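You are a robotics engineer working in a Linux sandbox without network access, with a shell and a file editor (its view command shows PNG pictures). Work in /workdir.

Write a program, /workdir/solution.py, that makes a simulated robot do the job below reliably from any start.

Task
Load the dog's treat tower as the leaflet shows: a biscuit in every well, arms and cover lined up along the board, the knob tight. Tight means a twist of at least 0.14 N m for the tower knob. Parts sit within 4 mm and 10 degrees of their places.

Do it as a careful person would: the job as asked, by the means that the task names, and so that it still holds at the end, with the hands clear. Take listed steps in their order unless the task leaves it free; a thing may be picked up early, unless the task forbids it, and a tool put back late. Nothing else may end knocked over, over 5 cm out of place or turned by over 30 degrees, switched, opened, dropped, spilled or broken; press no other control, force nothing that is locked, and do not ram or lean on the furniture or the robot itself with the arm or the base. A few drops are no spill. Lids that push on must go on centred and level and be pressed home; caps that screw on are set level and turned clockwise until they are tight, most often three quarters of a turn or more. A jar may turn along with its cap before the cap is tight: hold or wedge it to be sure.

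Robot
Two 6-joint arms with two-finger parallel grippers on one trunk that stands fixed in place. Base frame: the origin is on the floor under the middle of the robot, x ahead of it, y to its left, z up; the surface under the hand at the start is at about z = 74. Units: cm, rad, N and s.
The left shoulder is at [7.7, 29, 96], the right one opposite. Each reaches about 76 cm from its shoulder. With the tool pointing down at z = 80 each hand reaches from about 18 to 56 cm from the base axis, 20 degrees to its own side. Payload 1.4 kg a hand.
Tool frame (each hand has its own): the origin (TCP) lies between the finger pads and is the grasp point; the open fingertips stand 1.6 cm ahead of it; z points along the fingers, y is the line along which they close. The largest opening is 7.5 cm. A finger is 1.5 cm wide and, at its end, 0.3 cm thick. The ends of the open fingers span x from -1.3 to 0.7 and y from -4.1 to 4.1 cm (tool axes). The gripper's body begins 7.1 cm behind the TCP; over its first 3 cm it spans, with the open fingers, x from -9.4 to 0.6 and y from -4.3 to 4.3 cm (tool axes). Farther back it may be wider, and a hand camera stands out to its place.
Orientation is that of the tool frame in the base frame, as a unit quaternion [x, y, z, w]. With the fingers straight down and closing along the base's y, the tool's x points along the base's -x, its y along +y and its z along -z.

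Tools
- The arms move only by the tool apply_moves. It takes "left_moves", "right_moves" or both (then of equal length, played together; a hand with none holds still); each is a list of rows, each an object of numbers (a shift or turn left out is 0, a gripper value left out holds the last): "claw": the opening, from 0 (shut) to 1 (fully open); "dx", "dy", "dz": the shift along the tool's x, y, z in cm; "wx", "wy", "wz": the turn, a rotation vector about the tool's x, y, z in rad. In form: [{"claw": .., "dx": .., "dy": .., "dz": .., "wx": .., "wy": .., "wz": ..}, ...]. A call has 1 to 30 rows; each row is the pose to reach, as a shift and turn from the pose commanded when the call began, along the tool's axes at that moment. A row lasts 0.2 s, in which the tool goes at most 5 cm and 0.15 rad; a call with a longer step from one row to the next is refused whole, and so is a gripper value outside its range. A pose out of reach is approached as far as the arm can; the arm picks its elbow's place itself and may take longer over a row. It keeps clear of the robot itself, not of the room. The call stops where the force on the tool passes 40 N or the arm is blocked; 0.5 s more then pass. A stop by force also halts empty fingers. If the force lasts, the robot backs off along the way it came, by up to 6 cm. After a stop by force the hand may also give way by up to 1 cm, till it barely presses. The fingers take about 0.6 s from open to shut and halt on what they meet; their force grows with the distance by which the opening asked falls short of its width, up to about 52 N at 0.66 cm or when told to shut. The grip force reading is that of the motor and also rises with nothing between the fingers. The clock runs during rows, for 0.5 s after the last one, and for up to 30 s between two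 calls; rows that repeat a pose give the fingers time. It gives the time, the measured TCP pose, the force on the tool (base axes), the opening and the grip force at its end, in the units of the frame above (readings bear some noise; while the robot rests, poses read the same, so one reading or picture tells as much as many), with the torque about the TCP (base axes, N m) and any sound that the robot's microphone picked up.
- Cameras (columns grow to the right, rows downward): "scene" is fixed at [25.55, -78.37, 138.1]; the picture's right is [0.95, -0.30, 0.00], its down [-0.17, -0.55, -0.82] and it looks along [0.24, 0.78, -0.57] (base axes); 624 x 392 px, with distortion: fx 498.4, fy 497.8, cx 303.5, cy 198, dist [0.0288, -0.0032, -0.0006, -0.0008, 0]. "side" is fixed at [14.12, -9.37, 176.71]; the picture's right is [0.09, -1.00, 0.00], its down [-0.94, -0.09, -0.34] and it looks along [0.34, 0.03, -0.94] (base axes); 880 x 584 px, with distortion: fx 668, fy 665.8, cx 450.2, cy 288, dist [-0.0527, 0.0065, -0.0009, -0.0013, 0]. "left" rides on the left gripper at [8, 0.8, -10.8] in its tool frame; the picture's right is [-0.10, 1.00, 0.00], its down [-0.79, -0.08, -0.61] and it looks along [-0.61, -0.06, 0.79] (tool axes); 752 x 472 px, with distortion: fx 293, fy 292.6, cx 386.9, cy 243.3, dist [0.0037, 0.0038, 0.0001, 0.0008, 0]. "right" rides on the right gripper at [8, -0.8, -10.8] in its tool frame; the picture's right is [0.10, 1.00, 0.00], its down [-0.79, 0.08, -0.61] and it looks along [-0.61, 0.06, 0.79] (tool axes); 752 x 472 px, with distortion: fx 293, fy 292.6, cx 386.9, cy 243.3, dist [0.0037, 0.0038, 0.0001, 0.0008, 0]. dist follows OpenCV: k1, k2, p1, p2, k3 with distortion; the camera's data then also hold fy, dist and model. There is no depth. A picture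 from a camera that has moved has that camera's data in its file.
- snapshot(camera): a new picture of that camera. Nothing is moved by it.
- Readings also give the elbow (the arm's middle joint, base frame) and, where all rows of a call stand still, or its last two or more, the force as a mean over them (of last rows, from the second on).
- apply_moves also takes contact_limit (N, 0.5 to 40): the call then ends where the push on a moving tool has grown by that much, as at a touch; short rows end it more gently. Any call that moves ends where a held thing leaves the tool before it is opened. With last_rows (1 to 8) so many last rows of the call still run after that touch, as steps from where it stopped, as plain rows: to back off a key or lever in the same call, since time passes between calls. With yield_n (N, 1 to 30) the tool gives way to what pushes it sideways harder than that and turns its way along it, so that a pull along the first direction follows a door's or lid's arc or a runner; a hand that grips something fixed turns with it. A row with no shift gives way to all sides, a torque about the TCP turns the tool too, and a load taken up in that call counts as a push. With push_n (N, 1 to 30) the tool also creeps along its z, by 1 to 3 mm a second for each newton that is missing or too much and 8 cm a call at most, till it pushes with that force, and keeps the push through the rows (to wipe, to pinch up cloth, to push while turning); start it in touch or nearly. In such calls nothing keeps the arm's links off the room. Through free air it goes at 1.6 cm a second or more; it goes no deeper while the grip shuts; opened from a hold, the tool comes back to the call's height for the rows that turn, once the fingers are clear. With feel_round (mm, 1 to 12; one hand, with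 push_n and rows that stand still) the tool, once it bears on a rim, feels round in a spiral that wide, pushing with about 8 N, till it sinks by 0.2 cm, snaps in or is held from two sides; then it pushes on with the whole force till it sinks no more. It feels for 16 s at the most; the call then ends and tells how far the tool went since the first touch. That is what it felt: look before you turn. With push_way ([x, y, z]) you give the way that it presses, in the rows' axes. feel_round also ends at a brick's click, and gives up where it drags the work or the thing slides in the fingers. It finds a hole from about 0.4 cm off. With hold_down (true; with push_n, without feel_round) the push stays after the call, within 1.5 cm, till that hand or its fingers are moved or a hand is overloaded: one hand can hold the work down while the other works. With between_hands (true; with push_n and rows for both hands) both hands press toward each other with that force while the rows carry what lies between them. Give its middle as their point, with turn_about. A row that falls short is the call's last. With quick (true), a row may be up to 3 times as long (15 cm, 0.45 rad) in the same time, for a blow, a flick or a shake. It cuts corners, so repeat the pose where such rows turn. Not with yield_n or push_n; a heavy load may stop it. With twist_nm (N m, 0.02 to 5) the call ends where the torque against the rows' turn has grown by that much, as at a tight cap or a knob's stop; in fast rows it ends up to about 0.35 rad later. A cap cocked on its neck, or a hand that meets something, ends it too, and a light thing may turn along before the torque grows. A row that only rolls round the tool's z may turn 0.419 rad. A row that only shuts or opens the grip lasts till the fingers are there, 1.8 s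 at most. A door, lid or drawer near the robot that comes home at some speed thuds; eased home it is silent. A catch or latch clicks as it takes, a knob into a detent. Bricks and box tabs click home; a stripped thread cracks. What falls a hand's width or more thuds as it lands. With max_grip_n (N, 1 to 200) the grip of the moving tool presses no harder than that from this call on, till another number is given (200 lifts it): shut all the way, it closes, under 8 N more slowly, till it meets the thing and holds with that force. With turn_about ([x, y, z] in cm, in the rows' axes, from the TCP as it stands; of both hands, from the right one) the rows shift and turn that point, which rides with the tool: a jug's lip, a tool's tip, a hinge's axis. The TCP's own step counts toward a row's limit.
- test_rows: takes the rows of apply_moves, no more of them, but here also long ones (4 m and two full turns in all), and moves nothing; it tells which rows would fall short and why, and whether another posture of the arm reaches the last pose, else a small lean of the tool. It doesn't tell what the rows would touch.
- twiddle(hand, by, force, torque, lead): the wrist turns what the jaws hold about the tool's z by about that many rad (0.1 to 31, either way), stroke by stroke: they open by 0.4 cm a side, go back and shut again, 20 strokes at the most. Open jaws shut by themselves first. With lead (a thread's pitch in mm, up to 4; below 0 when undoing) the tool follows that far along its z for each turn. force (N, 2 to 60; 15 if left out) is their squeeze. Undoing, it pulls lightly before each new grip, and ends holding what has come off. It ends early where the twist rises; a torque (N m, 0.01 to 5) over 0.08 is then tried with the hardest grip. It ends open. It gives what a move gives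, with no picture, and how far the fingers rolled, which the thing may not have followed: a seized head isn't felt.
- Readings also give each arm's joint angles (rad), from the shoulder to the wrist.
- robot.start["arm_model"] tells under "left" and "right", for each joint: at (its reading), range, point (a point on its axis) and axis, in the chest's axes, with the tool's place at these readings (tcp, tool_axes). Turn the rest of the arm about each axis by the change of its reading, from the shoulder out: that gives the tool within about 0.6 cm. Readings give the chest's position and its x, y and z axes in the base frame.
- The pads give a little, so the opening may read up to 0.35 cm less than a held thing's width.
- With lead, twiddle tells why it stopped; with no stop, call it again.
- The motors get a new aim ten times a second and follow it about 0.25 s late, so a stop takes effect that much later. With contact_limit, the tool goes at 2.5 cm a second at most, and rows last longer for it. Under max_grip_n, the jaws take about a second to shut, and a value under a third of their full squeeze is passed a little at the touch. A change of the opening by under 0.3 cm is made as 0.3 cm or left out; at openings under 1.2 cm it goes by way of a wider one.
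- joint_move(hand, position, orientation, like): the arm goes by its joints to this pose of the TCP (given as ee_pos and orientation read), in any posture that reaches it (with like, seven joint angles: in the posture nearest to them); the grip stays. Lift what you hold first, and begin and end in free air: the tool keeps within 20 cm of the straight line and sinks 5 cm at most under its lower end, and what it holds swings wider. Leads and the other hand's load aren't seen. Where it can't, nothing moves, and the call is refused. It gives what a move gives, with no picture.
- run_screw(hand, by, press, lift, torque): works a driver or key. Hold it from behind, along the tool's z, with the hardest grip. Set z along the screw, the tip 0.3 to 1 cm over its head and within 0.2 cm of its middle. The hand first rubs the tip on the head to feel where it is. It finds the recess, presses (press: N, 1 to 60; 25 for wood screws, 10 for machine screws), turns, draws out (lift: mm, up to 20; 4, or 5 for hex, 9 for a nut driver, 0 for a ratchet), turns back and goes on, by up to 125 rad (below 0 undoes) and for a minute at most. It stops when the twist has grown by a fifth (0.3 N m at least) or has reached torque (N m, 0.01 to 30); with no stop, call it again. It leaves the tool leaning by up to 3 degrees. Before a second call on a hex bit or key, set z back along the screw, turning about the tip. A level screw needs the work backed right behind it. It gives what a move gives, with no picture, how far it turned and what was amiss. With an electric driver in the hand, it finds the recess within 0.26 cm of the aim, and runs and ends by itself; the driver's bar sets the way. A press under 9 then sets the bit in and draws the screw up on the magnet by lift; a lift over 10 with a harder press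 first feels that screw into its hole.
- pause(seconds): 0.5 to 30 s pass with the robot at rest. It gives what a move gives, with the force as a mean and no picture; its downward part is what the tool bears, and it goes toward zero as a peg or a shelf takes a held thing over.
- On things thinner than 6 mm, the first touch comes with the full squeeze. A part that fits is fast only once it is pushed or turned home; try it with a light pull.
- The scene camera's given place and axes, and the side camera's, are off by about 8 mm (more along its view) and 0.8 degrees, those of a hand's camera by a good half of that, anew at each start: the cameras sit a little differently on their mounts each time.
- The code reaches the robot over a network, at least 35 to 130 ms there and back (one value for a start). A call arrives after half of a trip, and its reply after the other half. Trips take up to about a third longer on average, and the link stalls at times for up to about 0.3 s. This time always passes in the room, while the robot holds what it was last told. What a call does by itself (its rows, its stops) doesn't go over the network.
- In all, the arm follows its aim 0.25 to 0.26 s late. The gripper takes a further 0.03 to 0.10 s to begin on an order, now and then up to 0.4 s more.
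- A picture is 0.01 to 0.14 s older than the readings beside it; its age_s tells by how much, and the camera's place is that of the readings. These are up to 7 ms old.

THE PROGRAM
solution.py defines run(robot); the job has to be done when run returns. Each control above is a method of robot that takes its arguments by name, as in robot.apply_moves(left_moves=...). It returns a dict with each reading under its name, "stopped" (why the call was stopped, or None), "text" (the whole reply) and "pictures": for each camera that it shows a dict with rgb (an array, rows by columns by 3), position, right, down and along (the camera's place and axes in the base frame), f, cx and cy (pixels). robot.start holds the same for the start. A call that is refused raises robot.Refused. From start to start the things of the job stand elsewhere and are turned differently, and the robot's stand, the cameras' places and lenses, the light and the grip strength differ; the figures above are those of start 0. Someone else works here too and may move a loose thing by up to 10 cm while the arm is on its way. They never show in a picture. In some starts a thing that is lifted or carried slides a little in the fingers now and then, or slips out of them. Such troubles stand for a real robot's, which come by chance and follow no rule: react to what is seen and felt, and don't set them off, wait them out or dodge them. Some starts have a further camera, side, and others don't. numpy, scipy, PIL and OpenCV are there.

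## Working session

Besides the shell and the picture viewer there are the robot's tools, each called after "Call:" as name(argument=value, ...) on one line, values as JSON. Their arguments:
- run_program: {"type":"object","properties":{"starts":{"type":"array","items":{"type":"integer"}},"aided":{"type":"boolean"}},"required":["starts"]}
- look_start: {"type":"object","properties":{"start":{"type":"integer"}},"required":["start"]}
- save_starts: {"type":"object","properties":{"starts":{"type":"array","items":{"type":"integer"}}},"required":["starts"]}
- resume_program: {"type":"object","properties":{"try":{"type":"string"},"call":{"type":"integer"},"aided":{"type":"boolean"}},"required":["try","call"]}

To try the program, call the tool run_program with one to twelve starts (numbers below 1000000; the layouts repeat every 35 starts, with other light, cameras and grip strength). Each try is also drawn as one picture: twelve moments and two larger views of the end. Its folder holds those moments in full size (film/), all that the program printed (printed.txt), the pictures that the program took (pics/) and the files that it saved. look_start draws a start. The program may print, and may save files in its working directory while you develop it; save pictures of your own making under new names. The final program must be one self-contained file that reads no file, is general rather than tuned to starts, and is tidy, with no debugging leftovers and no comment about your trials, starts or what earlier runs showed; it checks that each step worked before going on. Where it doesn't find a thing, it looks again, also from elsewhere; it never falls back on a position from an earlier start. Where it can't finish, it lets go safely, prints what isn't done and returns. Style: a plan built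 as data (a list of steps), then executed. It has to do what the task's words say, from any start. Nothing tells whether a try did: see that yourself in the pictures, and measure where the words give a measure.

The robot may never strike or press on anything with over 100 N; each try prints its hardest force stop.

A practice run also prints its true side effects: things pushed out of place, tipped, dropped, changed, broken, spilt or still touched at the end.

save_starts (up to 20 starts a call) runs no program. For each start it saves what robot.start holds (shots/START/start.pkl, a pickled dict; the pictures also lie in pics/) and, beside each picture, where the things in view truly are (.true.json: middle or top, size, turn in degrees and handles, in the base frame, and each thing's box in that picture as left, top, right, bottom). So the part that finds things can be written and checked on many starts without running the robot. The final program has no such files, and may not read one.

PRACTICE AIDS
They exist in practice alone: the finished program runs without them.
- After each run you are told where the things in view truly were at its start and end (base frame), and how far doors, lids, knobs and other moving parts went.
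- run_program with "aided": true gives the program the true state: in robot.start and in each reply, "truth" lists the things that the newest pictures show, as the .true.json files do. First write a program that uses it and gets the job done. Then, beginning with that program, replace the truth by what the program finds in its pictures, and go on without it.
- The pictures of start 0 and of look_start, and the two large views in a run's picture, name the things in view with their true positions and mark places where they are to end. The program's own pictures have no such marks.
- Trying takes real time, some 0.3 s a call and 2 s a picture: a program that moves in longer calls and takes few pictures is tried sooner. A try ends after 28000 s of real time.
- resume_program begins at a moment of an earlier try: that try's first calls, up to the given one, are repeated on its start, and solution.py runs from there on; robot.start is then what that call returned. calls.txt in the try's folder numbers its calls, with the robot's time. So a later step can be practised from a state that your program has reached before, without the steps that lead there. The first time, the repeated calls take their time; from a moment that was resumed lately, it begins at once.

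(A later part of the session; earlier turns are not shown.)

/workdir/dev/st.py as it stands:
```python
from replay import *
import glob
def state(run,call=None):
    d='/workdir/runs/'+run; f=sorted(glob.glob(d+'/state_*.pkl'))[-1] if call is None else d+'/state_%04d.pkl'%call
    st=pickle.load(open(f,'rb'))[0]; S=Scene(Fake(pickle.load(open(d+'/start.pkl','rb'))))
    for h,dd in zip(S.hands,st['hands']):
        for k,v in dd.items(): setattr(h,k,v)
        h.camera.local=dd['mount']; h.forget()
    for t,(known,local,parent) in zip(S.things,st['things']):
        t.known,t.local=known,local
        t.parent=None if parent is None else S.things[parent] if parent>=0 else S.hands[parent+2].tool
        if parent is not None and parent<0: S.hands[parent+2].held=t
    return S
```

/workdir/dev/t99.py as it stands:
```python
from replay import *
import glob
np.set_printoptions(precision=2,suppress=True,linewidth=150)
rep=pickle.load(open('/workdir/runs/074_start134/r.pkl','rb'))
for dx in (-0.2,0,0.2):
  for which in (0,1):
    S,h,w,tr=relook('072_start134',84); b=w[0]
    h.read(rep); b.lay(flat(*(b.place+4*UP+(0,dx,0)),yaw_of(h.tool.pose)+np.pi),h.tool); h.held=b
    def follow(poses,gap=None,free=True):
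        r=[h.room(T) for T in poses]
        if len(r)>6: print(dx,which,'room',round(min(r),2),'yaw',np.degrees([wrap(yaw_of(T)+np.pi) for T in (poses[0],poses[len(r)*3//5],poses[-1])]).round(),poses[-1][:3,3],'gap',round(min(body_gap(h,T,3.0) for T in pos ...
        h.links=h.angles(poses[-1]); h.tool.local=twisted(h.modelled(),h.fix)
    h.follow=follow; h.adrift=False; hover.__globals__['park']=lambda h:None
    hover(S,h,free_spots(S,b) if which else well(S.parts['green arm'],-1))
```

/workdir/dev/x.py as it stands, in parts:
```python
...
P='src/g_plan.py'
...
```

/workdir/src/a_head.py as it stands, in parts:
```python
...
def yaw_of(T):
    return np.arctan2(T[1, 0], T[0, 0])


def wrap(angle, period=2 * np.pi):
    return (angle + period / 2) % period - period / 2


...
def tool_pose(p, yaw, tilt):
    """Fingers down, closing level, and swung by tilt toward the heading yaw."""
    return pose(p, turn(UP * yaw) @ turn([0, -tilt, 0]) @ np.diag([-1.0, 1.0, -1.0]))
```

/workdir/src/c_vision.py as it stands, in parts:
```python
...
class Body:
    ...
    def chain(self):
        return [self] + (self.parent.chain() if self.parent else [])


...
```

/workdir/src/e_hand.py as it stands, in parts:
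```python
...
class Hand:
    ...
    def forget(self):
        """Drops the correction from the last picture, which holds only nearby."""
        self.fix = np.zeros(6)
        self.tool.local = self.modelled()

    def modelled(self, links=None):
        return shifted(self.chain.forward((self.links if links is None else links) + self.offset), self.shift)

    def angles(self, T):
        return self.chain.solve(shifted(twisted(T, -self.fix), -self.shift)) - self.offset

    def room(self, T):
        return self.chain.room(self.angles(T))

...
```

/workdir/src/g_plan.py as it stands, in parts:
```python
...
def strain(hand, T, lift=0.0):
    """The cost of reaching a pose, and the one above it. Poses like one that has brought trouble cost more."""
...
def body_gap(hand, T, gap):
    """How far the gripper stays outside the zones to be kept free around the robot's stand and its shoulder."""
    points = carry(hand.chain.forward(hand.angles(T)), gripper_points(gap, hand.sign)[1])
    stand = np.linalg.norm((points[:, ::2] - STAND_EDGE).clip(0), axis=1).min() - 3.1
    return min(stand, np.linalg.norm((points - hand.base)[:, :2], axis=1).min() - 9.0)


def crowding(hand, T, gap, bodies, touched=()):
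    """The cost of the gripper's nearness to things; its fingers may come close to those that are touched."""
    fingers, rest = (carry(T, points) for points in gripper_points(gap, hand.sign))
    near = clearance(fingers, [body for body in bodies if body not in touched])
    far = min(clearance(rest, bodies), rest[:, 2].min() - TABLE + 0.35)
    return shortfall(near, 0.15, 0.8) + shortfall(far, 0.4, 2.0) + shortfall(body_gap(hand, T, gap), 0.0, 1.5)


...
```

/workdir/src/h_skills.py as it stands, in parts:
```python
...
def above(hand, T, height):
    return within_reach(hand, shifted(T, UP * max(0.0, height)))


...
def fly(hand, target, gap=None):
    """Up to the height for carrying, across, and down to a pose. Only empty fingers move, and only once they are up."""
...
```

```bash
cd /workdir/dev && sed -i 's/^for dx in .*/for dx in (0,):/; s/^    hover(S,h,free/    h.mishaps=[station(h,PARK)]+[h.tool.pose]*3*which\n    hover(S,h,free/' t99.py && python3 t99.py; cat > t100.py <<'E'
# random flights between poses that the planner would accept
from st import *
import collections
S=state('072_start134',329); rng=np.random.default_rng(0); C=collections.Counter(); ex=[]
def rnd(h):
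    while 1:
        T=tool_pose((rng.uniform(22,80),h.sign*rng.uniform(-25,55),rng.choice([76,76,82,88])),rng.uniform(-np.pi,np.pi),np.radians(rng.uniform(10,60)))
        if strain(h,T,3.0)+crowding(h,T,5.0,[])<9: return T
for i in range(1500):
    h=S.hands[i%2]; a,b=rnd(h),above(h,rnd(h),5.0); h.links=h.angles(a); h.forget(); h.adrift=False; P=[]
    h.run=lambda path,*k,**kk:P.extend(path)
    try:
        fly(h,b); g=min(body_gap(h,h.modelled(q),5.0) for q in P); r=min(h.chain.room(q) for q in P); j=np.abs(np.diff(P,axis=0)).max()
        C['body' if g<-0.6 else 'limit' if r<0 else 'jump' if j>0.45 else 'ok']+=1
        if g<-0.6: ex.append((g,a,b,min(P,key=lambda q:body_gap(h,h.modelled(q),5.0)),h))
    except Trouble: C['trouble']+=1
print(C)
for g,a,b,q,h in ex[:6]: print(round(g,1),*['%s %.0f %.0f |'%(T[:3,3].round(),np.degrees(wrap(yaw_of(T)+np.pi)),np.degrees(np.arccos(-T[2,2]))) for T in(a,h.modelled(q),b)])
E
python3 t100.py
```

```text
0 0 room -1.12 yaw [-90. 157.  96.] [ 51.   -16.13  90.51] gap 12.5
0 1 room -1.17 yaw [-90. 148. 100.] [30.03 24.29 81.56] gap 6.8
Counter({'ok': 1405, 'trouble': 86, 'body': 5, 'limit': 4})
-5.2 [22. 39. 88.] -34 45 | [24. 26. 93.] -8 38 | [28.  1. 93.] 35 25 |
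-1.0 [30. 54. 82.] 69 14 | [29. 27. 93.] 4 40 | [27.  2. 87.] -78 57 |
-1.0 [ 27. -26.  88.] -34 19 | [ 28. -25.  92.] 4 26 | [ 30. -25.  81.] 84 39 |
-0.9 [28. 12. 88.] 139 27 | [ 30. -30.  93.] 8 39 | [ 30. -44.  93.] -38 41 |
-1.6 [26. 39. 82.] 109 25 | [26. 20. 92.] 0 43 | [26. 10. 81.] -68 48 |
```

```bash
cd /workdir && ls && cat build.sh && wc -l src/* && cat src/h_skills.py
```

```text
__pycache__
build.sh
dev
pics
runs
shots
solution.py
solution_v1.txt
src
src_old10
src_old11
src_old3
src_old4
src_old5
src_old6
src_old7
src_old8
src_old9
start0
#!/bin/bash
# build.sh [extra dev files]: joins the sources into solution.py
cd /workdir; python3 - "$@" <<'PY'
import glob,sys
parts=[open(f).read().strip('\n') for f in sorted(glob.glob('src/[a-z]_*.py'))+sys.argv[1:]]
open('solution.py','w').write('\n\n\n'.join(parts)+'\n')
PY
python3 -m py_compile solution.py && wc -l solution.py
   85 src/a_head.py
  150 src/b_shapes.py
  285 src/c_vision.py
   77 src/d_arm.py
  255 src/e_hand.py
  296 src/f_scene.py
  270 src/g_plan.py
  447 src/h_skills.py
   48 src/z_main.py
 1913 total
# ---------------------------------------------------------------- getting about
UNDER_PALM = 8.3  # how much of the post fits between a held part's foot and the palm
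MOST_TURNS = 10
TIGHT = 0.5  # N m as read, well above what the joints' friction adds to the reading
NUDGES = (0.05, 0.2, -0.1, 0.05, 0.33, -0.23)  # where to try for a hole, as a picture may misjudge its distance


def within_reach(hand, T):
    """The pose, moved toward the shoulder or away from it as far as the arm needs."""
    inward = -heading(hand.outward(T[:3, 3]))
    nearby = (shifted(T, inward * d) for d in sorted(np.arange(-8, 9, 0.5), key=abs))
    return next((near for near in nearby if hand.room(near) > 0.02), T)


def above(hand, T, height):
    return within_reach(hand, shifted(T, UP * max(0.0, height)))


def rise(hand, height):
    hand.move(above(hand, hand.tool.pose, height), free=False)


def fly(hand, target, gap=None):
    """Up to the height for carrying, across, and down to a pose. Only empty fingers move, and only once they are up."""
    gap = None if hand.held else gap
    hand.forget()
    if hand.adrift or gap is not None and hand.tool.place[2] < HIGH - 1:
        rise(hand, HIGH - hand.tool.place[2])
    if hand.adrift:
        hand.synchronise()
    start = hand.tool.pose
    corners = [start, above(hand, start, HIGH - start[2, 3]), above(hand, target, HIGH - target[2, 3]), target]
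    legs = [eased(a, b) for a, b in zip(corners, corners[1:]) if length(twist(a, b)) > 0.05]
    hand.follow([T for leg in legs for T in leg] or [target], gap)


def park(hand):
    if length(hand.tool.place - station(hand, PARK)[:3, 3]) > 3:
        fly(hand, station(hand, PARK))


def travel(scene, hand, target, gap=None):
    """Flies a hand to a pose, once the other has made room."""
    for other in scene.hands:
        if other is not hand:
            park(other)
    fly(hand, target, gap)


def check(scene, hand, fixed, *others):
    """Looks with a hand, and makes sure that a thing still is where the plan took it to be."""
    was = fixed.pose
    scene.look(hand, fixed, *others)
    if length(twist(fixed.pose, was) * (1, 1, 1, 0, 0, 10 * fixed.shape.long)) > 1.3:
        raise Trouble(f"the {fixed.name} has been moved")


def confirm(scene, hand, *things):
    """Makes sure that things are on the tower, by a look from where the hand is or else from other places."""
    for place in LOOKOUTS[1:3]:
        try:
            return scene.look(hand, scene.board, *things)
        except Trouble:
            travel(scene, hand, station(hand, place), place[5])
    scene.look(hand, scene.board, *things)


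def tour(scene, hand):
    """Takes a picture from each of a hand's lookouts."""
    shots = []
    for place in LOOKOUTS:
        travel(scene, hand, station(hand, place), place[5])
        shots.append(Shot(hand, hand.picture()))
    return shots


def survey(scene):
    """Looks the table over with both hands."""
    if not scene.calibrate([shot for hand in scene.hands for shot in tour(scene, hand)]):
        for hand in scene.hands:
            hand.adjust(np.zeros(9))
        raise Trouble("the pictures don't agree")


def find_missing(scene):
    """Looks the table over again with each free hand, till all things are found."""
    shots = []
    for hand in scene.hands:
        missing = [thing for thing in scene.things if not thing.known]
        if missing and not hand.held:
            shots += tour(scene, hand)
            scene.refine(shots)
            scene.locate(missing, shots)


# ---------------------------------------------------------------- handling
def take(scene, thing, hand, grip, yaw, gap):
    """Picks a thing up from where it lies."""
    yaw += yaw_of(thing.pose)
    thing.face(yaw)
    travel(scene, hand, above(hand, thing.pose @ grip, 6.0), gap)
    if thing.kind == "biscuit":
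        hand.rehearse(WIDTHS[thing.kind])
        hand.grip(gap)
    check(scene, hand, thing)
    hand.move(shifted(thing.pose @ grip, 0.2 * UP), free=False, pace=2.0)
    check(scene, hand, thing)
    hand.settle(thing.pose @ grip, across=0.15, height=0.15)
    if length(twist(hand.tool.pose, thing.pose @ grip)[:3]) > 0.5:
        thing.known = False
        raise Trouble(f"the fingers don't get around the {thing.name}")
    if thing.kind == "biscuit":
        hand.grip_lightly(WIDTHS[thing.kind])
    else:
        hand.grip(WIDTHS[thing.kind] - 1.0)
    if not (-0.22 < hand.gap - WIDTHS[thing.kind] < 0.3 and hand.squeeze > 0.6):
        thing.known = False
        hand.grip(gap)
        raise Trouble(f"the fingers missed the {thing.name}")
    centre = carry(inverse(hand.tool.pose), thing.place) * (1, 0, 1)
    thing.lay(flat(*carry(hand.tool.pose, centre), yaw_of(hand.tool.pose) + np.pi), hand.tool)
    hand.held = thing
    rise(hand, 4.0)


def drag(scene, part):
    """Hooks a part with shut fingertips, and draws it nearer."""
    pull = best_pull(scene, part)
    if pull is None:
        raise Trouble(f"no hand reaches the {part.name}")
    hand, local = pull.hand, inverse(part.pose) @ pull.first
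    travel(scene, hand, above(hand, pull.first, 6.0), 0.0)
    check(scene, hand, part)
    hand.move(shifted(part.pose @ local, 1.6 * UP), pace=2.0)
    check(scene, hand, part)
    first = part.pose @ local
    hand.settle(shifted(first, 1.6 * UP), across=0.4, angle=0.04)
    hand.move(first, free=False)
    hand.move(shifted(first, pull.shift), free=False, pace=1.5)
    part.lay(pull.outcome())
    rise(hand, 8.0)
    scene.look(hand, part)


def fetch(scene, thing, goal):
    """Gets a thing into a hand that can bring it to a goal, by way of another place on the table where that helps."""
    for _ in range(6):
        if not thing.known:
            raise Trouble(f"the {thing.name} is nowhere to be seen")
        if hand := next((hand for hand in scene.hands if hand.held is thing), None):
            spots = relay(scene, hand, goal)
            if spots is None:
                return hand
            set_down(scene, hand, spots)
        elif way := best_take(scene, thing, goal):
            take(scene, thing, *way)
        elif thing.shape.long:
            drag(scene, thing)
        else:
            break
    raise Trouble(f"no hand can bring the {thing.name} to its place")


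def hand_for(hand, T):
    """The tool's pose that puts the held thing at a pose."""
    return T @ inverse(hand.held.local)


def hover(scene, hand, goal, aside=0.0):
    """Carries the held thing to above a goal, or beside that; returns the pose that it is to have, in the goal's frame."""
    _, local = goal.best(scene, hand, hand.held, inverse(hand.held.local))
    if local is None:
        raise Trouble(f"the {hand.side} hand doesn't reach a place for the {hand.held.name}")
    over = hand_for(hand, goal.pose(local))
    poses = [above(hand, over @ pose((0, y, 0)), goal.lift + 2.5) for y in (aside, -aside)]
    poses.sort(key=hand.room, reverse=True)
    travel(scene, hand, min(poses, key=lambda T: strain(hand, T) + crowding(hand, T, hand.gap, []) + T[0, 3]))
    return local


def steer(scene, hand, goal, local, lift, across):
    """Corrects and looks in turn, till the held thing is seen so high above its pose at a goal."""
    angle = 0.012 if hand.held.shape.long else 0.025
    for _ in range(5):
        if length(twist(hand.held.pose, goal.pose(local, lift))[:3]) > 0.6:
            hand.move(hand_for(hand, goal.pose(local, lift)), pace=2.0)
        hand.settle(goal.pose(local, lift), across=0.8 * across, angle=angle, body=hand.held)
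        check(scene, hand, scene.board, hand.held)
        miss = twist(hand.held.pose, goal.pose(local, lift))
        if length(miss[:2]) < 1.5 * across and length(miss[3:5]) < 1.7 * angle and abs(miss[2]) < 0.35:
            return
    if length(miss[:2]) > 0.35:
        raise Trouble(f"the {hand.held.name} doesn't come to rest over its place")


def bring(scene, hand, goal, across):
    """Brings the held thing exactly above its goal; returns the pose that it is to have there.

    A long part hides what lies under it, so the first look is taken from the side.
    """
    local = hover(scene, hand, goal, 9.0 * hand.held.shape.long)
    check(scene, hand, scene.board, goal.body, hand.held)
    if hand.held.shape.long:
        hand.move(within_reach(hand, hand_for(hand, goal.pose(local, goal.lift + 1.5))), pace=2.0)
        check(scene, hand, scene.board, hand.held)
    steer(scene, hand, goal, local, goal.lift, across)
    return local


def pecks(scene, hand, goal, rim, depth):
    """Dips the held thing onto a rim that its hole has to take in, and rubs it there; yields after each try."""
    for ahead in NUDGES:
        steer(scene, hand, goal, rim @ pose((ahead, 0, 0)), 0.45, 0.09)
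        hand.dip(hand.held.place[2] - goal.pose(rim)[2, 3] + depth, sway=0.7)
        yield
        hand.dip(-1.5)


def sits(scene, hand, goal, local, depth, lean=0.07):
    """Looks whether the held thing is centred, leans by no more than so much, and is so deep below a pose."""
    check(scene, hand, scene.board, hand.held)
    miss = twist(goal.pose(local), hand.held.pose)
    return length(miss[:2]) < (0.75 if hand.held.shape.long else 0.28) and length(miss[3:5]) < lean and miss[2] < -depth


def let_go(hand, T, parent):
    thing, hand.held = hand.held, None
    thing.lay(T, parent)
    hand.grip(openings(thing)[1])


def set_down(scene, hand, spots):
    """Lays the held thing on the table."""
    T = hover(scene, hand, spots)
    scene.look(hand)
    hand.move(hand_for(hand, shifted(T, 0.3 * UP)), free=False, pace=2.0)
    hand.settle(T, across=0.5, height=0.15, angle=0.04, body=hand.held)
    let_go(hand, flat(*hand.held.place[:2], TABLE, yaw_of(hand.held.pose)), None)
    rise(hand, 4.0)


def free_hands(scene, keep):
    """Opens fingers that are shut on the tower, and lays down what a hand holds, unless it is seen and to be kept."""
    for hand in scene.hands:
        thing = hand.held
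        if thing is None:
            if hand.squeeze > 0.6 and hand.gap > 1:
                hand.grip(min(hand.gap + 2, FULL_GAP))
        elif not thing.known and hand.squeeze < 0.4:
            hand.lose()
        elif not (thing.known and keep):
            thing.local = thing.local if thing.known else thing.laid
            set_down(scene, hand, free_spots(scene, thing))
            thing.known = False


# ---------------------------------------------------------------- the steps
def slide_down(scene, hand, goal, local):
    """Gets the held part over the post's shoulder, and lowers it along the post to a pose."""
    part, rim = hand.held, shifted(local, UP * (POST_H - local[2, 3]))
    if not any(sits(scene, hand, goal, rim, 0.3) for _ in pecks(scene, hand, goal, rim, 0.9)):
        raise Trouble(f"the {part.name} doesn't go onto the post")
    for _ in range(5):
        left = part.place[2] - goal.pose(local)[2, 3]
        if left > 0.4:
            hand.move(hand_for(hand, goal.pose(local, max(left - 3.0, -0.5))), free=False, pace=1.2)
    if not sits(scene, hand, goal, local, -0.9):
        raise Trouble(f"the {part.name} sticks on the post")


def thread(scene, name):
    """Slides an arm or the cover down the post."""
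    part = scene.parts[name]
    seat = scene.top()
    release = max(seat, STUD_TOP - UNDER_PALM)
    goal = Goal(scene.board, STUD_TOP + 1.0 - release,
                [(0.5 * abs(wrap(yaw, np.pi)), flat(0, 0, release, yaw)) for yaw in TURNS])
    hand = scene.hands[0]
    if part.parent is not scene.board:
        hand = fetch(scene, part, goal)
        local = bring(scene, hand, goal, 0.14)
        slide_down(scene, hand, goal, local)
        let_go(hand, goal.pose(local, seat - release), scene.board)
        rise(hand, goal.lift)
    confirm(scene, hand, part)


def come_down(scene, sweep, layers):
    """Brings the fingers down beside the parts on the post, after a look at them from above."""
    hand, turns = sweep.hand, [askew(part) for part in layers]
    over = above(hand, sweep.entry(), scene.top() + 3.0 - sweep.height)
    if length(twist(hand.tool.pose, over)) > 1.5 or abs(hand.gap - sweep.gap) > 0.5:
        travel(scene, hand, over, sweep.gap)
        check(scene, hand, scene.board, *layers)
        if max(abs(wrap(askew(part) - was, np.pi)) for part, was in zip(layers, turns)) > 0.12:
            raise Trouble("the parts on the post have turned")
    hand.move(sweep.entry(), pace=2.0)
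    hand.settle(sweep.entry(), across=0.4, height=0.3, angle=0.04)
    return hand


def push_round(scene, part):
    """Swivels a part on the post with shut fingers till it is roughly in line."""
    sweep = best_sweep(scene, max(part.local[2, 3], BOARD_H + 0.9), askew(part), part)
    if sweep is None:
        raise Trouble(f"no hand can swivel the {part.name}")
    hand = come_down(scene, sweep, [part])
    hand.follow(sweep.path(), free=False)
    part.local = part.local @ flat(0, 0, 0, sweep.end - sweep.start)
    hand.move(shifted(sweep.pose(sweep.end - 0.15 * sweep.way), 5.0 * UP), free=False)
    confirm(scene, hand, *scene.stack())


def gather(scene, sweep, layers):
    """Shuts the fingers around the ends of several parts at once, and brings them in line."""
    hand = come_down(scene, sweep, layers)
    hand.move(sweep.pose(sweep.start), free=False, pace=1.5)
    hand.grip(CAGE)
    hand.follow(sweep.path(), free=False)
    for part in layers:
        part.local = part.local @ flat(0, 0, 0, -askew(part))
    scene.look(hand, scene.board)
    hand.settle(sweep.pose(sweep.end), across=0.08, height=0.3, angle=0.04)
    hand.grip(2 * END_R - 0.15)
    hand.grip(FULL_GAP)
    hand.move(above(hand, sweep.pose(sweep.end, END_R), sum(part.shape.height for part in layers) + 1.8), free=False)
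    confirm(scene, hand, *scene.stack())


def line_up(scene, within):
    """Swivels the parts on the post till they all lie along the board, within so many degrees."""
    stack = scene.stack()
    for allowed in np.radians(within + np.array([0, 0, 0, 0, 0.5, 1, 1.5, 2])):
        turns = np.array([askew(part) for part in stack])
        if np.abs(turns).max() < allowed:
            return
        lowest = int(np.argmax(np.abs(turns) >= allowed))
        layers = stack[max(0, lowest - (abs(turns[lowest]) > 0.09)):]
        if sweep := best_gather(scene, layers):
            gather(scene, sweep, layers)
        else:
            push_round(scene, stack[np.abs(turns).argmax()])
    raise Trouble("the parts on the post don't stay in line")


def well(arm, end):
    return Goal(arm, 1.5, [(0.0, flat(end * WELL_AT, 0, ARM_H, yaw)) for yaw in TURNS])


def next_biscuit(scene, goal, other):
    """The biscuit in the hand, or else the one that suits a well best as against the other well."""
    loose = [b for b in scene.biscuits if b.held] or [b for b in scene.biscuits if b.known and b.parent is None]
    if not loose:
        raise Trouble("no biscuit is to be seen")
    return min(loose, key=lambda b: min(best_carry(scene, b, goal)[0], 50) - min(best_carry(scene, b, other)[0], 12))


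def fill(scene, name, end):
    """Lays a biscuit into the middle of one of an arm's wells."""
    arm, hand = scene.parts[name], scene.hands[0]
    biscuit = scene.in_well(arm, end)
    if biscuit is None:
        goal = well(arm, end)
        biscuit = next_biscuit(scene, goal, well(arm, -end))
        hand = fetch(scene, biscuit, goal)
        local = bring(scene, hand, goal, 0.25)
        steer(scene, hand, goal, local, 0.0, 0.1)
        let_go(hand, goal.pose(local, -WELL_DEPTH), arm)
        rise(hand, 5.0)
    try:
        confirm(scene, hand, biscuit)
    except Trouble:
        if scene.board.known:
            biscuit.lose()
        raise


def set_knob(scene):
    """Sets the knob level on the stud, where it sinks in by some millimetres, and stays so with the fingers open."""
    knob = scene.parts["knob"]
    if knob.parent is scene.board:
        return
    goal = Goal(scene.board, 0.5, [(0.0, flat(0, 0, STUD_TOP, yaw)) for yaw in TURNS])
    hand = fetch(scene, knob, goal)
    local = hover(scene, hand, goal)
    check(scene, hand, scene.board, knob)
    steer(scene, hand, goal, local, 1.0, 0.25)
    for _ in pecks(scene, hand, goal, local, 0.5):
        if sits(scene, hand, goal, local, 0.0, lean=0.04) or sits(scene, hand, goal, local, 0.1):
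            seated = knob.pose
            hand.grip(openings(knob)[1])
            knob.lay(seated, hand.tool)
            if sits(scene, hand, goal, local, 0.0):
                let_go(hand, goal.pose(local, -0.2), scene.board)
                rise(hand, 4.0)
                return
            hand.grip(WIDTHS["knob"] - 1.0)
    raise Trouble("the knob doesn't sink onto the stud")


def turn_knob(scene, stroke):
    """Grips the knob and makes one stroke, in small steps if it is near the cover; says whether it is tight."""
    hand, knob = stroke.hand, stroke.knob
    check(scene, hand, scene.board, knob)
    hand.settle(stroke.pose(0), across=0.15, height=0.2)
    hand.grip(WIDTHS["knob"] - 1.0)
    if abs(hand.gap - WIDTHS["knob"]) > 0.3:
        raise Trouble("the fingers missed the knob")
    left = knob.local[2, 3] - scene.top()
    ends = np.linspace(0, stroke.arc, int(stroke.arc / (0.055 if left < 0.3 else 0.3)) + 2)
    for start, end in zip(ends, ends[1:]):
        hand.follow(stroke.path(start, end), free=False)
        if tight := hand.torque[2] > TIGHT:
            break
    hand.grip(openings(knob)[0])
    if tight and left > 0.45:
        raise Trouble("the knob jams above the cover")
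    return tight


def tighten(scene):
    """Screws the knob down stroke by stroke, and makes sure that the parts haven't turned along."""
    _, stroke = best_stroke(scene)
    if stroke is None:
        raise Trouble("no hand can turn the knob")
    hand = stroke.hand
    travel(scene, hand, above(hand, stroke.pose(0), 4.0), openings(stroke.knob)[0])
    check(scene, hand, scene.board, stroke.knob)
    hand.move(stroke.pose(0), pace=2.0)
    for _ in range(int(MOST_TURNS * 2 * np.pi / stroke.arc)):
        if turn_knob(scene, stroke):
            break
        hand.follow(stroke.path(stroke.arc, 0))
    else:
        raise Trouble("the knob doesn't get tight")
    travel(scene, hand, station(hand, LOOKOUTS[1]))
    confirm(scene, hand, *scene.parts.values())
    if any(abs(askew(part)) > np.radians(5.0 if part.kind == "cover" else 2.5) for part in scene.stack()):
        line_up(scene, 1.5)
        raise Trouble("the parts had turned with the knob")


def withdraw(scene):
    """Lets go safely, and takes both hands clear."""
    free_hands(scene, keep=False)
    for hand in scene.hands:
        park(hand)
```

```bash
cd /workdir && cat dev/t99.py; echo ------; cat dev/t100.py; echo -----; cat src/e_hand.py
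```

```text
from replay import *
import glob
np.set_printoptions(precision=2,suppress=True,linewidth=150)
rep=pickle.load(open('/workdir/runs/074_start134/r.pkl','rb'))
for dx in (0,):
  for which in (0,1):
    S,h,w,tr=relook('072_start134',84); b=w[0]
    h.read(rep); b.lay(flat(*(b.place+4*UP+(0,dx,0)),yaw_of(h.tool.pose)+np.pi),h.tool); h.held=b
    def follow(poses,gap=None,free=True):
        r=[h.room(T) for T in poses]
        if len(r)>6: print(dx,which,'room',round(min(r),2),'yaw',np.degrees([wrap(yaw_of(T)+np.pi) for T in (poses[0],poses[len(r)*3//5],poses[-1])]).round(),poses[-1][:3,3],'gap',round(min(body_gap(h,T,3.0) for T in poses),1))
        h.links=h.angles(poses[-1]); h.tool.local=twisted(h.modelled(),h.fix)
    h.follow=follow; h.adrift=False; hover.__globals__['park']=lambda h:None
    h.mishaps=[station(h,PARK)]+[h.tool.pose]*3*which
    hover(S,h,free_spots(S,b) if which else well(S.parts['green arm'],-1))
------
# random flights between poses that the planner would accept
from st import *
import collections
S=state('072_start134',329); rng=np.random.default_rng(0); C=collections.Counter(); ex=[]
def rnd(h):
    while 1:
        T=tool_pose((rng.uniform(22,80),h.sign*rng.uniform(-25,55),rng.choice([76,76,82,88])),rng.uniform(-np.pi,np.pi),np.radians(rng.uniform(10,60)))
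        if strain(h,T,3.0)+crowding(h,T,5.0,[])<9: return T
for i in range(1500):
    h=S.hands[i%2]; a,b=rnd(h),above(h,rnd(h),5.0); h.links=h.angles(a); h.forget(); h.adrift=False; P=[]
    h.run=lambda path,*k,**kk:P.extend(path)
    try:
        fly(h,b); g=min(body_gap(h,h.modelled(q),5.0) for q in P); r=min(h.chain.room(q) for q in P); j=np.abs(np.diff(P,axis=0)).max()
        C['body' if g<-0.6 else 'limit' if r<0 else 'jump' if j>0.45 else 'ok']+=1
        if g<-0.6: ex.append((g,a,b,min(P,key=lambda q:body_gap(h,h.modelled(q),5.0)),h))
    except Trouble: C['trouble']+=1
print(C)
for g,a,b,q,h in ex[:6]: print(round(g,1),*['%s %.0f %.0f |'%(T[:3,3].round(),np.degrees(wrap(yaw_of(T)+np.pi)),np.degrees(np.arccos(-T[2,2]))) for T in(a,h.modelled(q),b)])
-----
# ---------------------------------------------------------------- motion
# For each joint: stiffness (N cm/rad), half the band in which friction holds it, how far it sags,
# half its backlash, and the scatter of a small step (rad).
STIFFNESS = np.array([8000, 8000, 8000, 1000, 1000, 1000.0])
FRICTION = np.array([0.007, 0.027, 0.015, 0.017, 0.014, 0.014])
SAG = np.array([0, 0.006, 0.003, 0.0015, 0.001, 0])
BACKLASH = np.array([0.001, 0, 0, 0, 0.0025, 0.0015])
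SCATTER = np.array([0.0012, 0.004, 0.005, 0.003, 0.0015, 0.0015])
LEAD = {1: FRICTION - SAG, -1: -FRICTION - SAG}  # how far the aim has to be ahead of a joint, either way
LEAD_DOUBT = 0.5 * FRICTION + 0.004


class Trouble(Exception):
    """A step didn't go as planned."""


def between(a, b, shift=4.0, angle=0.12):
    """Poses on the straight way from a to b, no more than so far apart."""
    step = twist(a, b)
    n = max(1, int(np.ceil(max(length(step[:3]) / shift, length(step[3:]) / angle))))
    return [twisted(a, step * (i + 1) / n) for i in range(n)]


def eased(a, b, shift=4.0, angle=0.12):
    """The same way, slowing down toward its end."""
    step = twist(a, b)
    n = int(np.ceil(1.5 * max(length(step[:3]) / shift, length(step[3:]) / angle))) + 2
    t = (np.arange(n) + 1) / n
    return [twisted(a, step * k) for k in t * t * (3 - 2 * t)]


def gripper(tool, gap):
    """The two fingers and the palm."""
    fingers = [Body("finger", pose((0, s * gap / 2, 0)), FINGERS[s], "dark", tool) for s in (-1, 1)]
    return fingers + [Body("palm", pose(), PALM, None, tool)]


class Hand:
    """One arm: where its tool truly is, and moves that allow for its soft, sticking joints."""

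    def __init__(self, robot, side):
        self.robot, self.side, self.sign = robot, side, 1 if side == "left" else -1
        self.chain = Chain(robot.start, side)
        self.base = self.chain.points[0] * (1, 1, 0)
        self.errors, self.offset, self.shift, self.fix = np.zeros(9), np.zeros(6), np.zeros(3), np.zeros(6)
        self.lead = dict(LEAD)
        self.links = self.chain.rest
        self.held, self.mishaps = None, []
        self.tool = Body("tool", pose())
        self.mount = inverse(self.reading(robot.start)) @ camera_pose(robot.start["pictures"][side])
        self.camera = Body("camera", self.mount, parent=self.tool)
        self.cast = colour_cast(robot.start["pictures"][side]["rgb"])
        self.read(robot.start)
        self.home, self.aim, self.adrift = self.motors, self.chain.forward(self.motors), True

    def reading(self, reply):
        return pose(reply[self.side + "_ee_pos"], Rotation.from_quat(reply[self.side + "_orientation"]).as_matrix())

    def read(self, reply):
        """Takes over the readings; the tool's place refines the coarse joint angles."""
        q = np.array(reply[self.side + "_joint angles"])[self.chain.moving]
        T, J = self.chain.jacobian(q)
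        weighed = J.T * np.repeat([1 / 0.02, 1 / 0.0015], 3) ** 2
        self.motors = q + np.linalg.solve(weighed @ J + np.eye(6) / 0.0008 ** 2, weighed @ twist(T, self.reading(reply)))
        self.links = np.clip(self.links, self.motors - BACKLASH, self.motors + BACKLASH)
        self.gap, self.squeeze = reply[self.side + "_finger_gap"], reply[self.side + "_grip_force"]
        self.torque = reply[self.side + "_wrist_torque"]
        self.tool.local = twisted(self.modelled(), self.fix)

    def adjust(self, errors):
        """Sets the joints' offsets and a shift. Those of the wrist leave the tool's place at the start as it was read."""
        self.errors, self.offset = errors, errors[:6]
        turned = self.chain.forward(self.home + self.offset * (0, 0, 0, 1, 1, 1))
        self.shift = twist(turned, self.chain.forward(self.home))[:3] + errors[6:]
        self.forget()

    def forget(self):
        """Drops the correction from the last picture, which holds only nearby."""
        self.fix = np.zeros(6)
        self.tool.local = self.modelled()

    def modelled(self, links=None):
        return shifted(self.chain.forward((self.links if links is None else links) + self.offset), self.shift)

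    def angles(self, T):
        return self.chain.solve(shifted(twisted(T, -self.fix), -self.shift)) - self.offset

    def room(self, T):
        return self.chain.room(self.angles(T))

    def reach(self, T):
        """The room to expect at a pose. At full stretch the shift adds no reach, and takes only half as much away."""
        out = heading(self.outward(T[:3, 3]))
        gain = self.shift @ out
        return self.chain.room(self.chain.solve(shifted(T, out * max(gain, gain / 2) - self.shift)) - self.offset)

    def outward(self, p):
        return np.arctan2(p[1] - self.base[1], p[0] - self.base[0])

    def picture(self):
        return dict(self.robot.snapshot(camera=self.side)["pictures"][self.side], cast=self.cast)

    def bend(self, q, force=(0, 0, 0)):
        """How far the aim must lead the joints to bear what is held, and to push with a force."""
        T, J = self.chain.jacobian(q)
        wrench = np.r_[force, 0, 0, 0.0]
        if self.held:
            lift = UP * self.held.shape.weight
            wrench += np.r_[lift, cross(T[:3, :3] @ self.held.local[:3, 3], lift)]
        return J.T @ wrench / STIFFNESS

    def centred(self, q):
        """The aim at which friction holds the motors at q most surely."""
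        return q + (self.lead[1] + self.lead[-1]) / 2 + self.bend(q)

    def synchronise(self):
        """In free air, makes the commanded pose known again by commanding the present one."""
        aim = self.chain.forward(self.centred(self.motors))
        reply = self.robot.joint_move(hand=self.side, position=aim[:3, 3].tolist(),
                                      orientation=Rotation.from_matrix(aim[:3, :3]).as_quat().tolist())
        self.aim, self.adrift = aim, False
        self.read(reply)

    def send(self, aims, gap=None):
        """Commands joint angles, a row each, and with them an opening."""
        rows, last = [], self.aim
        for q in aims:
            T = self.chain.forward(np.clip(q, self.chain.low, self.chain.high))
            rows += between(last, T, 4.8, 0.14)
            last = T
        for first in range(0, len(rows), 30):
            moves = []
            for T in rows[first:first + 30]:
                step = inverse(self.aim) @ T
                numbers = np.r_[step[:3, 3], turn_vector(step[:3, :3])].tolist()
                moves.append(dict(zip(("dx", "dy", "dz", "wx", "wy", "wz"), numbers)))
                if gap is not None:
                    moves[-1]["claw"] = gap / FULL_GAP
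            if not self.command(moves, T):
                raise Trouble(f"the {self.side} hand fell short")

    def command(self, moves, aim):
        """Plays rows that end at an aim; says whether that was within reach."""
        reply = self.robot.apply_moves(**{self.side + "_moves": moves})
        self.aim = self.reading(reply) if reply["stopped"] else aim
        self.read(reply)
        if self.held and "left the tool" in (reply["stopped"] or ""):
            self.lose()
        if short := "out of reach" in reply["text"]:
            self.aim, self.adrift = self.chain.forward(self.centred(self.motors)), True
        if reply["stopped"]:
            raise Trouble(reply["stopped"])
        return not short

    def lose(self):
        self.held.lose()
        self.held = None

    def aims(self, path, force=(0, 0, 0)):
        """Aims that lead each joint along a path by its friction and its backlash."""
        trail, slack, out = self.links, self.motors - self.links, []
        for q in path:
            trail = np.clip(trail, q - 0.002, q + 0.002)
            way = np.where(np.abs(q - trail) > 0.001, np.sign(q - trail), 0)
            slack = np.where(way, way * BACKLASH, slack)
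            lead = (self.lead[1] * (1 + way) + self.lead[-1] * (1 - way)) / 2
            out.append(q + slack + lead + self.bend(q, force))
        return out, way, q + slack

    def run(self, path, gap=None, free=True):
        """Follows a path of joint angles; in free air, learns each joint's lead from where it stops."""
        before = self.motors
        aims, way, motors = self.aims(path)
        aims += [aims[-1], self.centred(motors)]
        self.links = path[-1]
        self.send(aims, gap)
        if free and not self.adrift:
            short = np.clip(motors - self.motors, -0.012, 0.012)
            rate = np.where(np.abs(motors - before) > 0.015, 0.4, 0.15)
            for s in (1, -1):
                lead = self.lead[s] + short * rate * np.where(way == s, 1, 0.3 * np.abs(way))
                self.lead[s] = np.clip(lead, LEAD[s] - LEAD_DOUBT, LEAD[s] + LEAD_DOUBT)

    def follow(self, poses, gap=None, free=True):
        path = [self.angles(T) for T in poses]
        if min(self.chain.room(q) for q in path) < min(-0.04, self.chain.room(self.links) - 0.02):
            raise Trouble(f"the {self.side} hand doesn't reach that far")
        self.run(path, gap, free)

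    def move(self, target, free=True, pace=4.0):
        self.follow(eased(self.tool.pose, target, pace), free=free)

    def settle(self, target, across=0.1, height=0.2, angle=0.025, body=None, tries=6):
        """Small steps, by the joints that make them best, till the tool or what it holds is at a pose."""
        body = body or self.tool
        allowed = np.array([across, across, height, angle, angle, 1.5 * angle])
        for attempt in range(tries + 1):
            miss = twist(body.pose, target) / allowed
            if max(length(miss[:2]), abs(miss[2]), length(miss[3:5]), abs(miss[5])) < 1:
                return True
            if attempt < tries:
                J = self.chain.jacobian(self.links + self.offset)[1]
                J[:3] += np.cross(J[3:].T, body.place - self.tool.place).T
                self.run([self.links + surest_step(J / allowed[:, None], miss)] * 2)
        return False

    def dip(self, depth, sway=0.0):
        """Goes down, or up, by the shoulder alone, which presses only lightly; then sways to both sides."""
        J = self.chain.jacobian(self.links + self.offset)[1]
        steps = [(0.0, k * depth) for k in np.linspace(0.15, 1, 7)]
        steps += [(sway * np.sin(phase), depth) for phase in np.linspace(0, 2 * np.pi, 23 if sway else 1)]
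        path = [self.links + (aside / length(J[:3, 0]), -down / J[2, 1], 0, 0, 0, 0) for aside, down in steps]
        aims = self.aims(path, -UP * (depth > 0))[0]
        self.links = path[-1]
        self.send(aims)

    def grip(self, gap):
        """Opens or shuts the fingers where they are."""
        for _ in range(3):
            before = self.gap
            self.command([{"claw": gap / FULL_GAP}], self.aim)
            if abs(self.gap - gap) < 0.15 or abs(self.gap - before) < 0.05:
                break

    def grip_lightly(self, width):
        """Holds a brittle thing with a few newtons.

        Asked for much less than the thing's width, the gripper may squeeze fully. So it is asked for a change
        of about 0.25 cm; it makes that as 0.3 cm, which ends just inside the width.
        """
        self.grip(width + 0.16)
        self.grip(width - 0.05)

    def rehearse(self, width):
        """Tries the light grip in free air. Where the gripper leaves its last step out, a full shut resets it."""
        for _ in range(5):
            self.grip_lightly(width)
            if self.gap < width:
                break
            self.grip(0.0)


def surest_step(J, miss):
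    """The joint steps that leave the least miss, counting the scatter of each joint that is moved."""
    best, least = None, np.inf
    for choice in range(1, 64):
        moved = (choice >> np.arange(6)) & 1 > 0
        step = np.zeros(6)
        step[moved] = np.linalg.solve(J[:, moved].T @ J[:, moved] + 100 * np.eye(moved.sum()), J[:, moved].T @ miss)
        left = length(miss - J @ step) ** 2 + ((J * SCATTER)[:, moved] ** 2).sum()
        if left < least and np.abs(step[moved]).min() > 0.0012:
            best, least = step, left
    return np.zeros(6) if best is None else best
```

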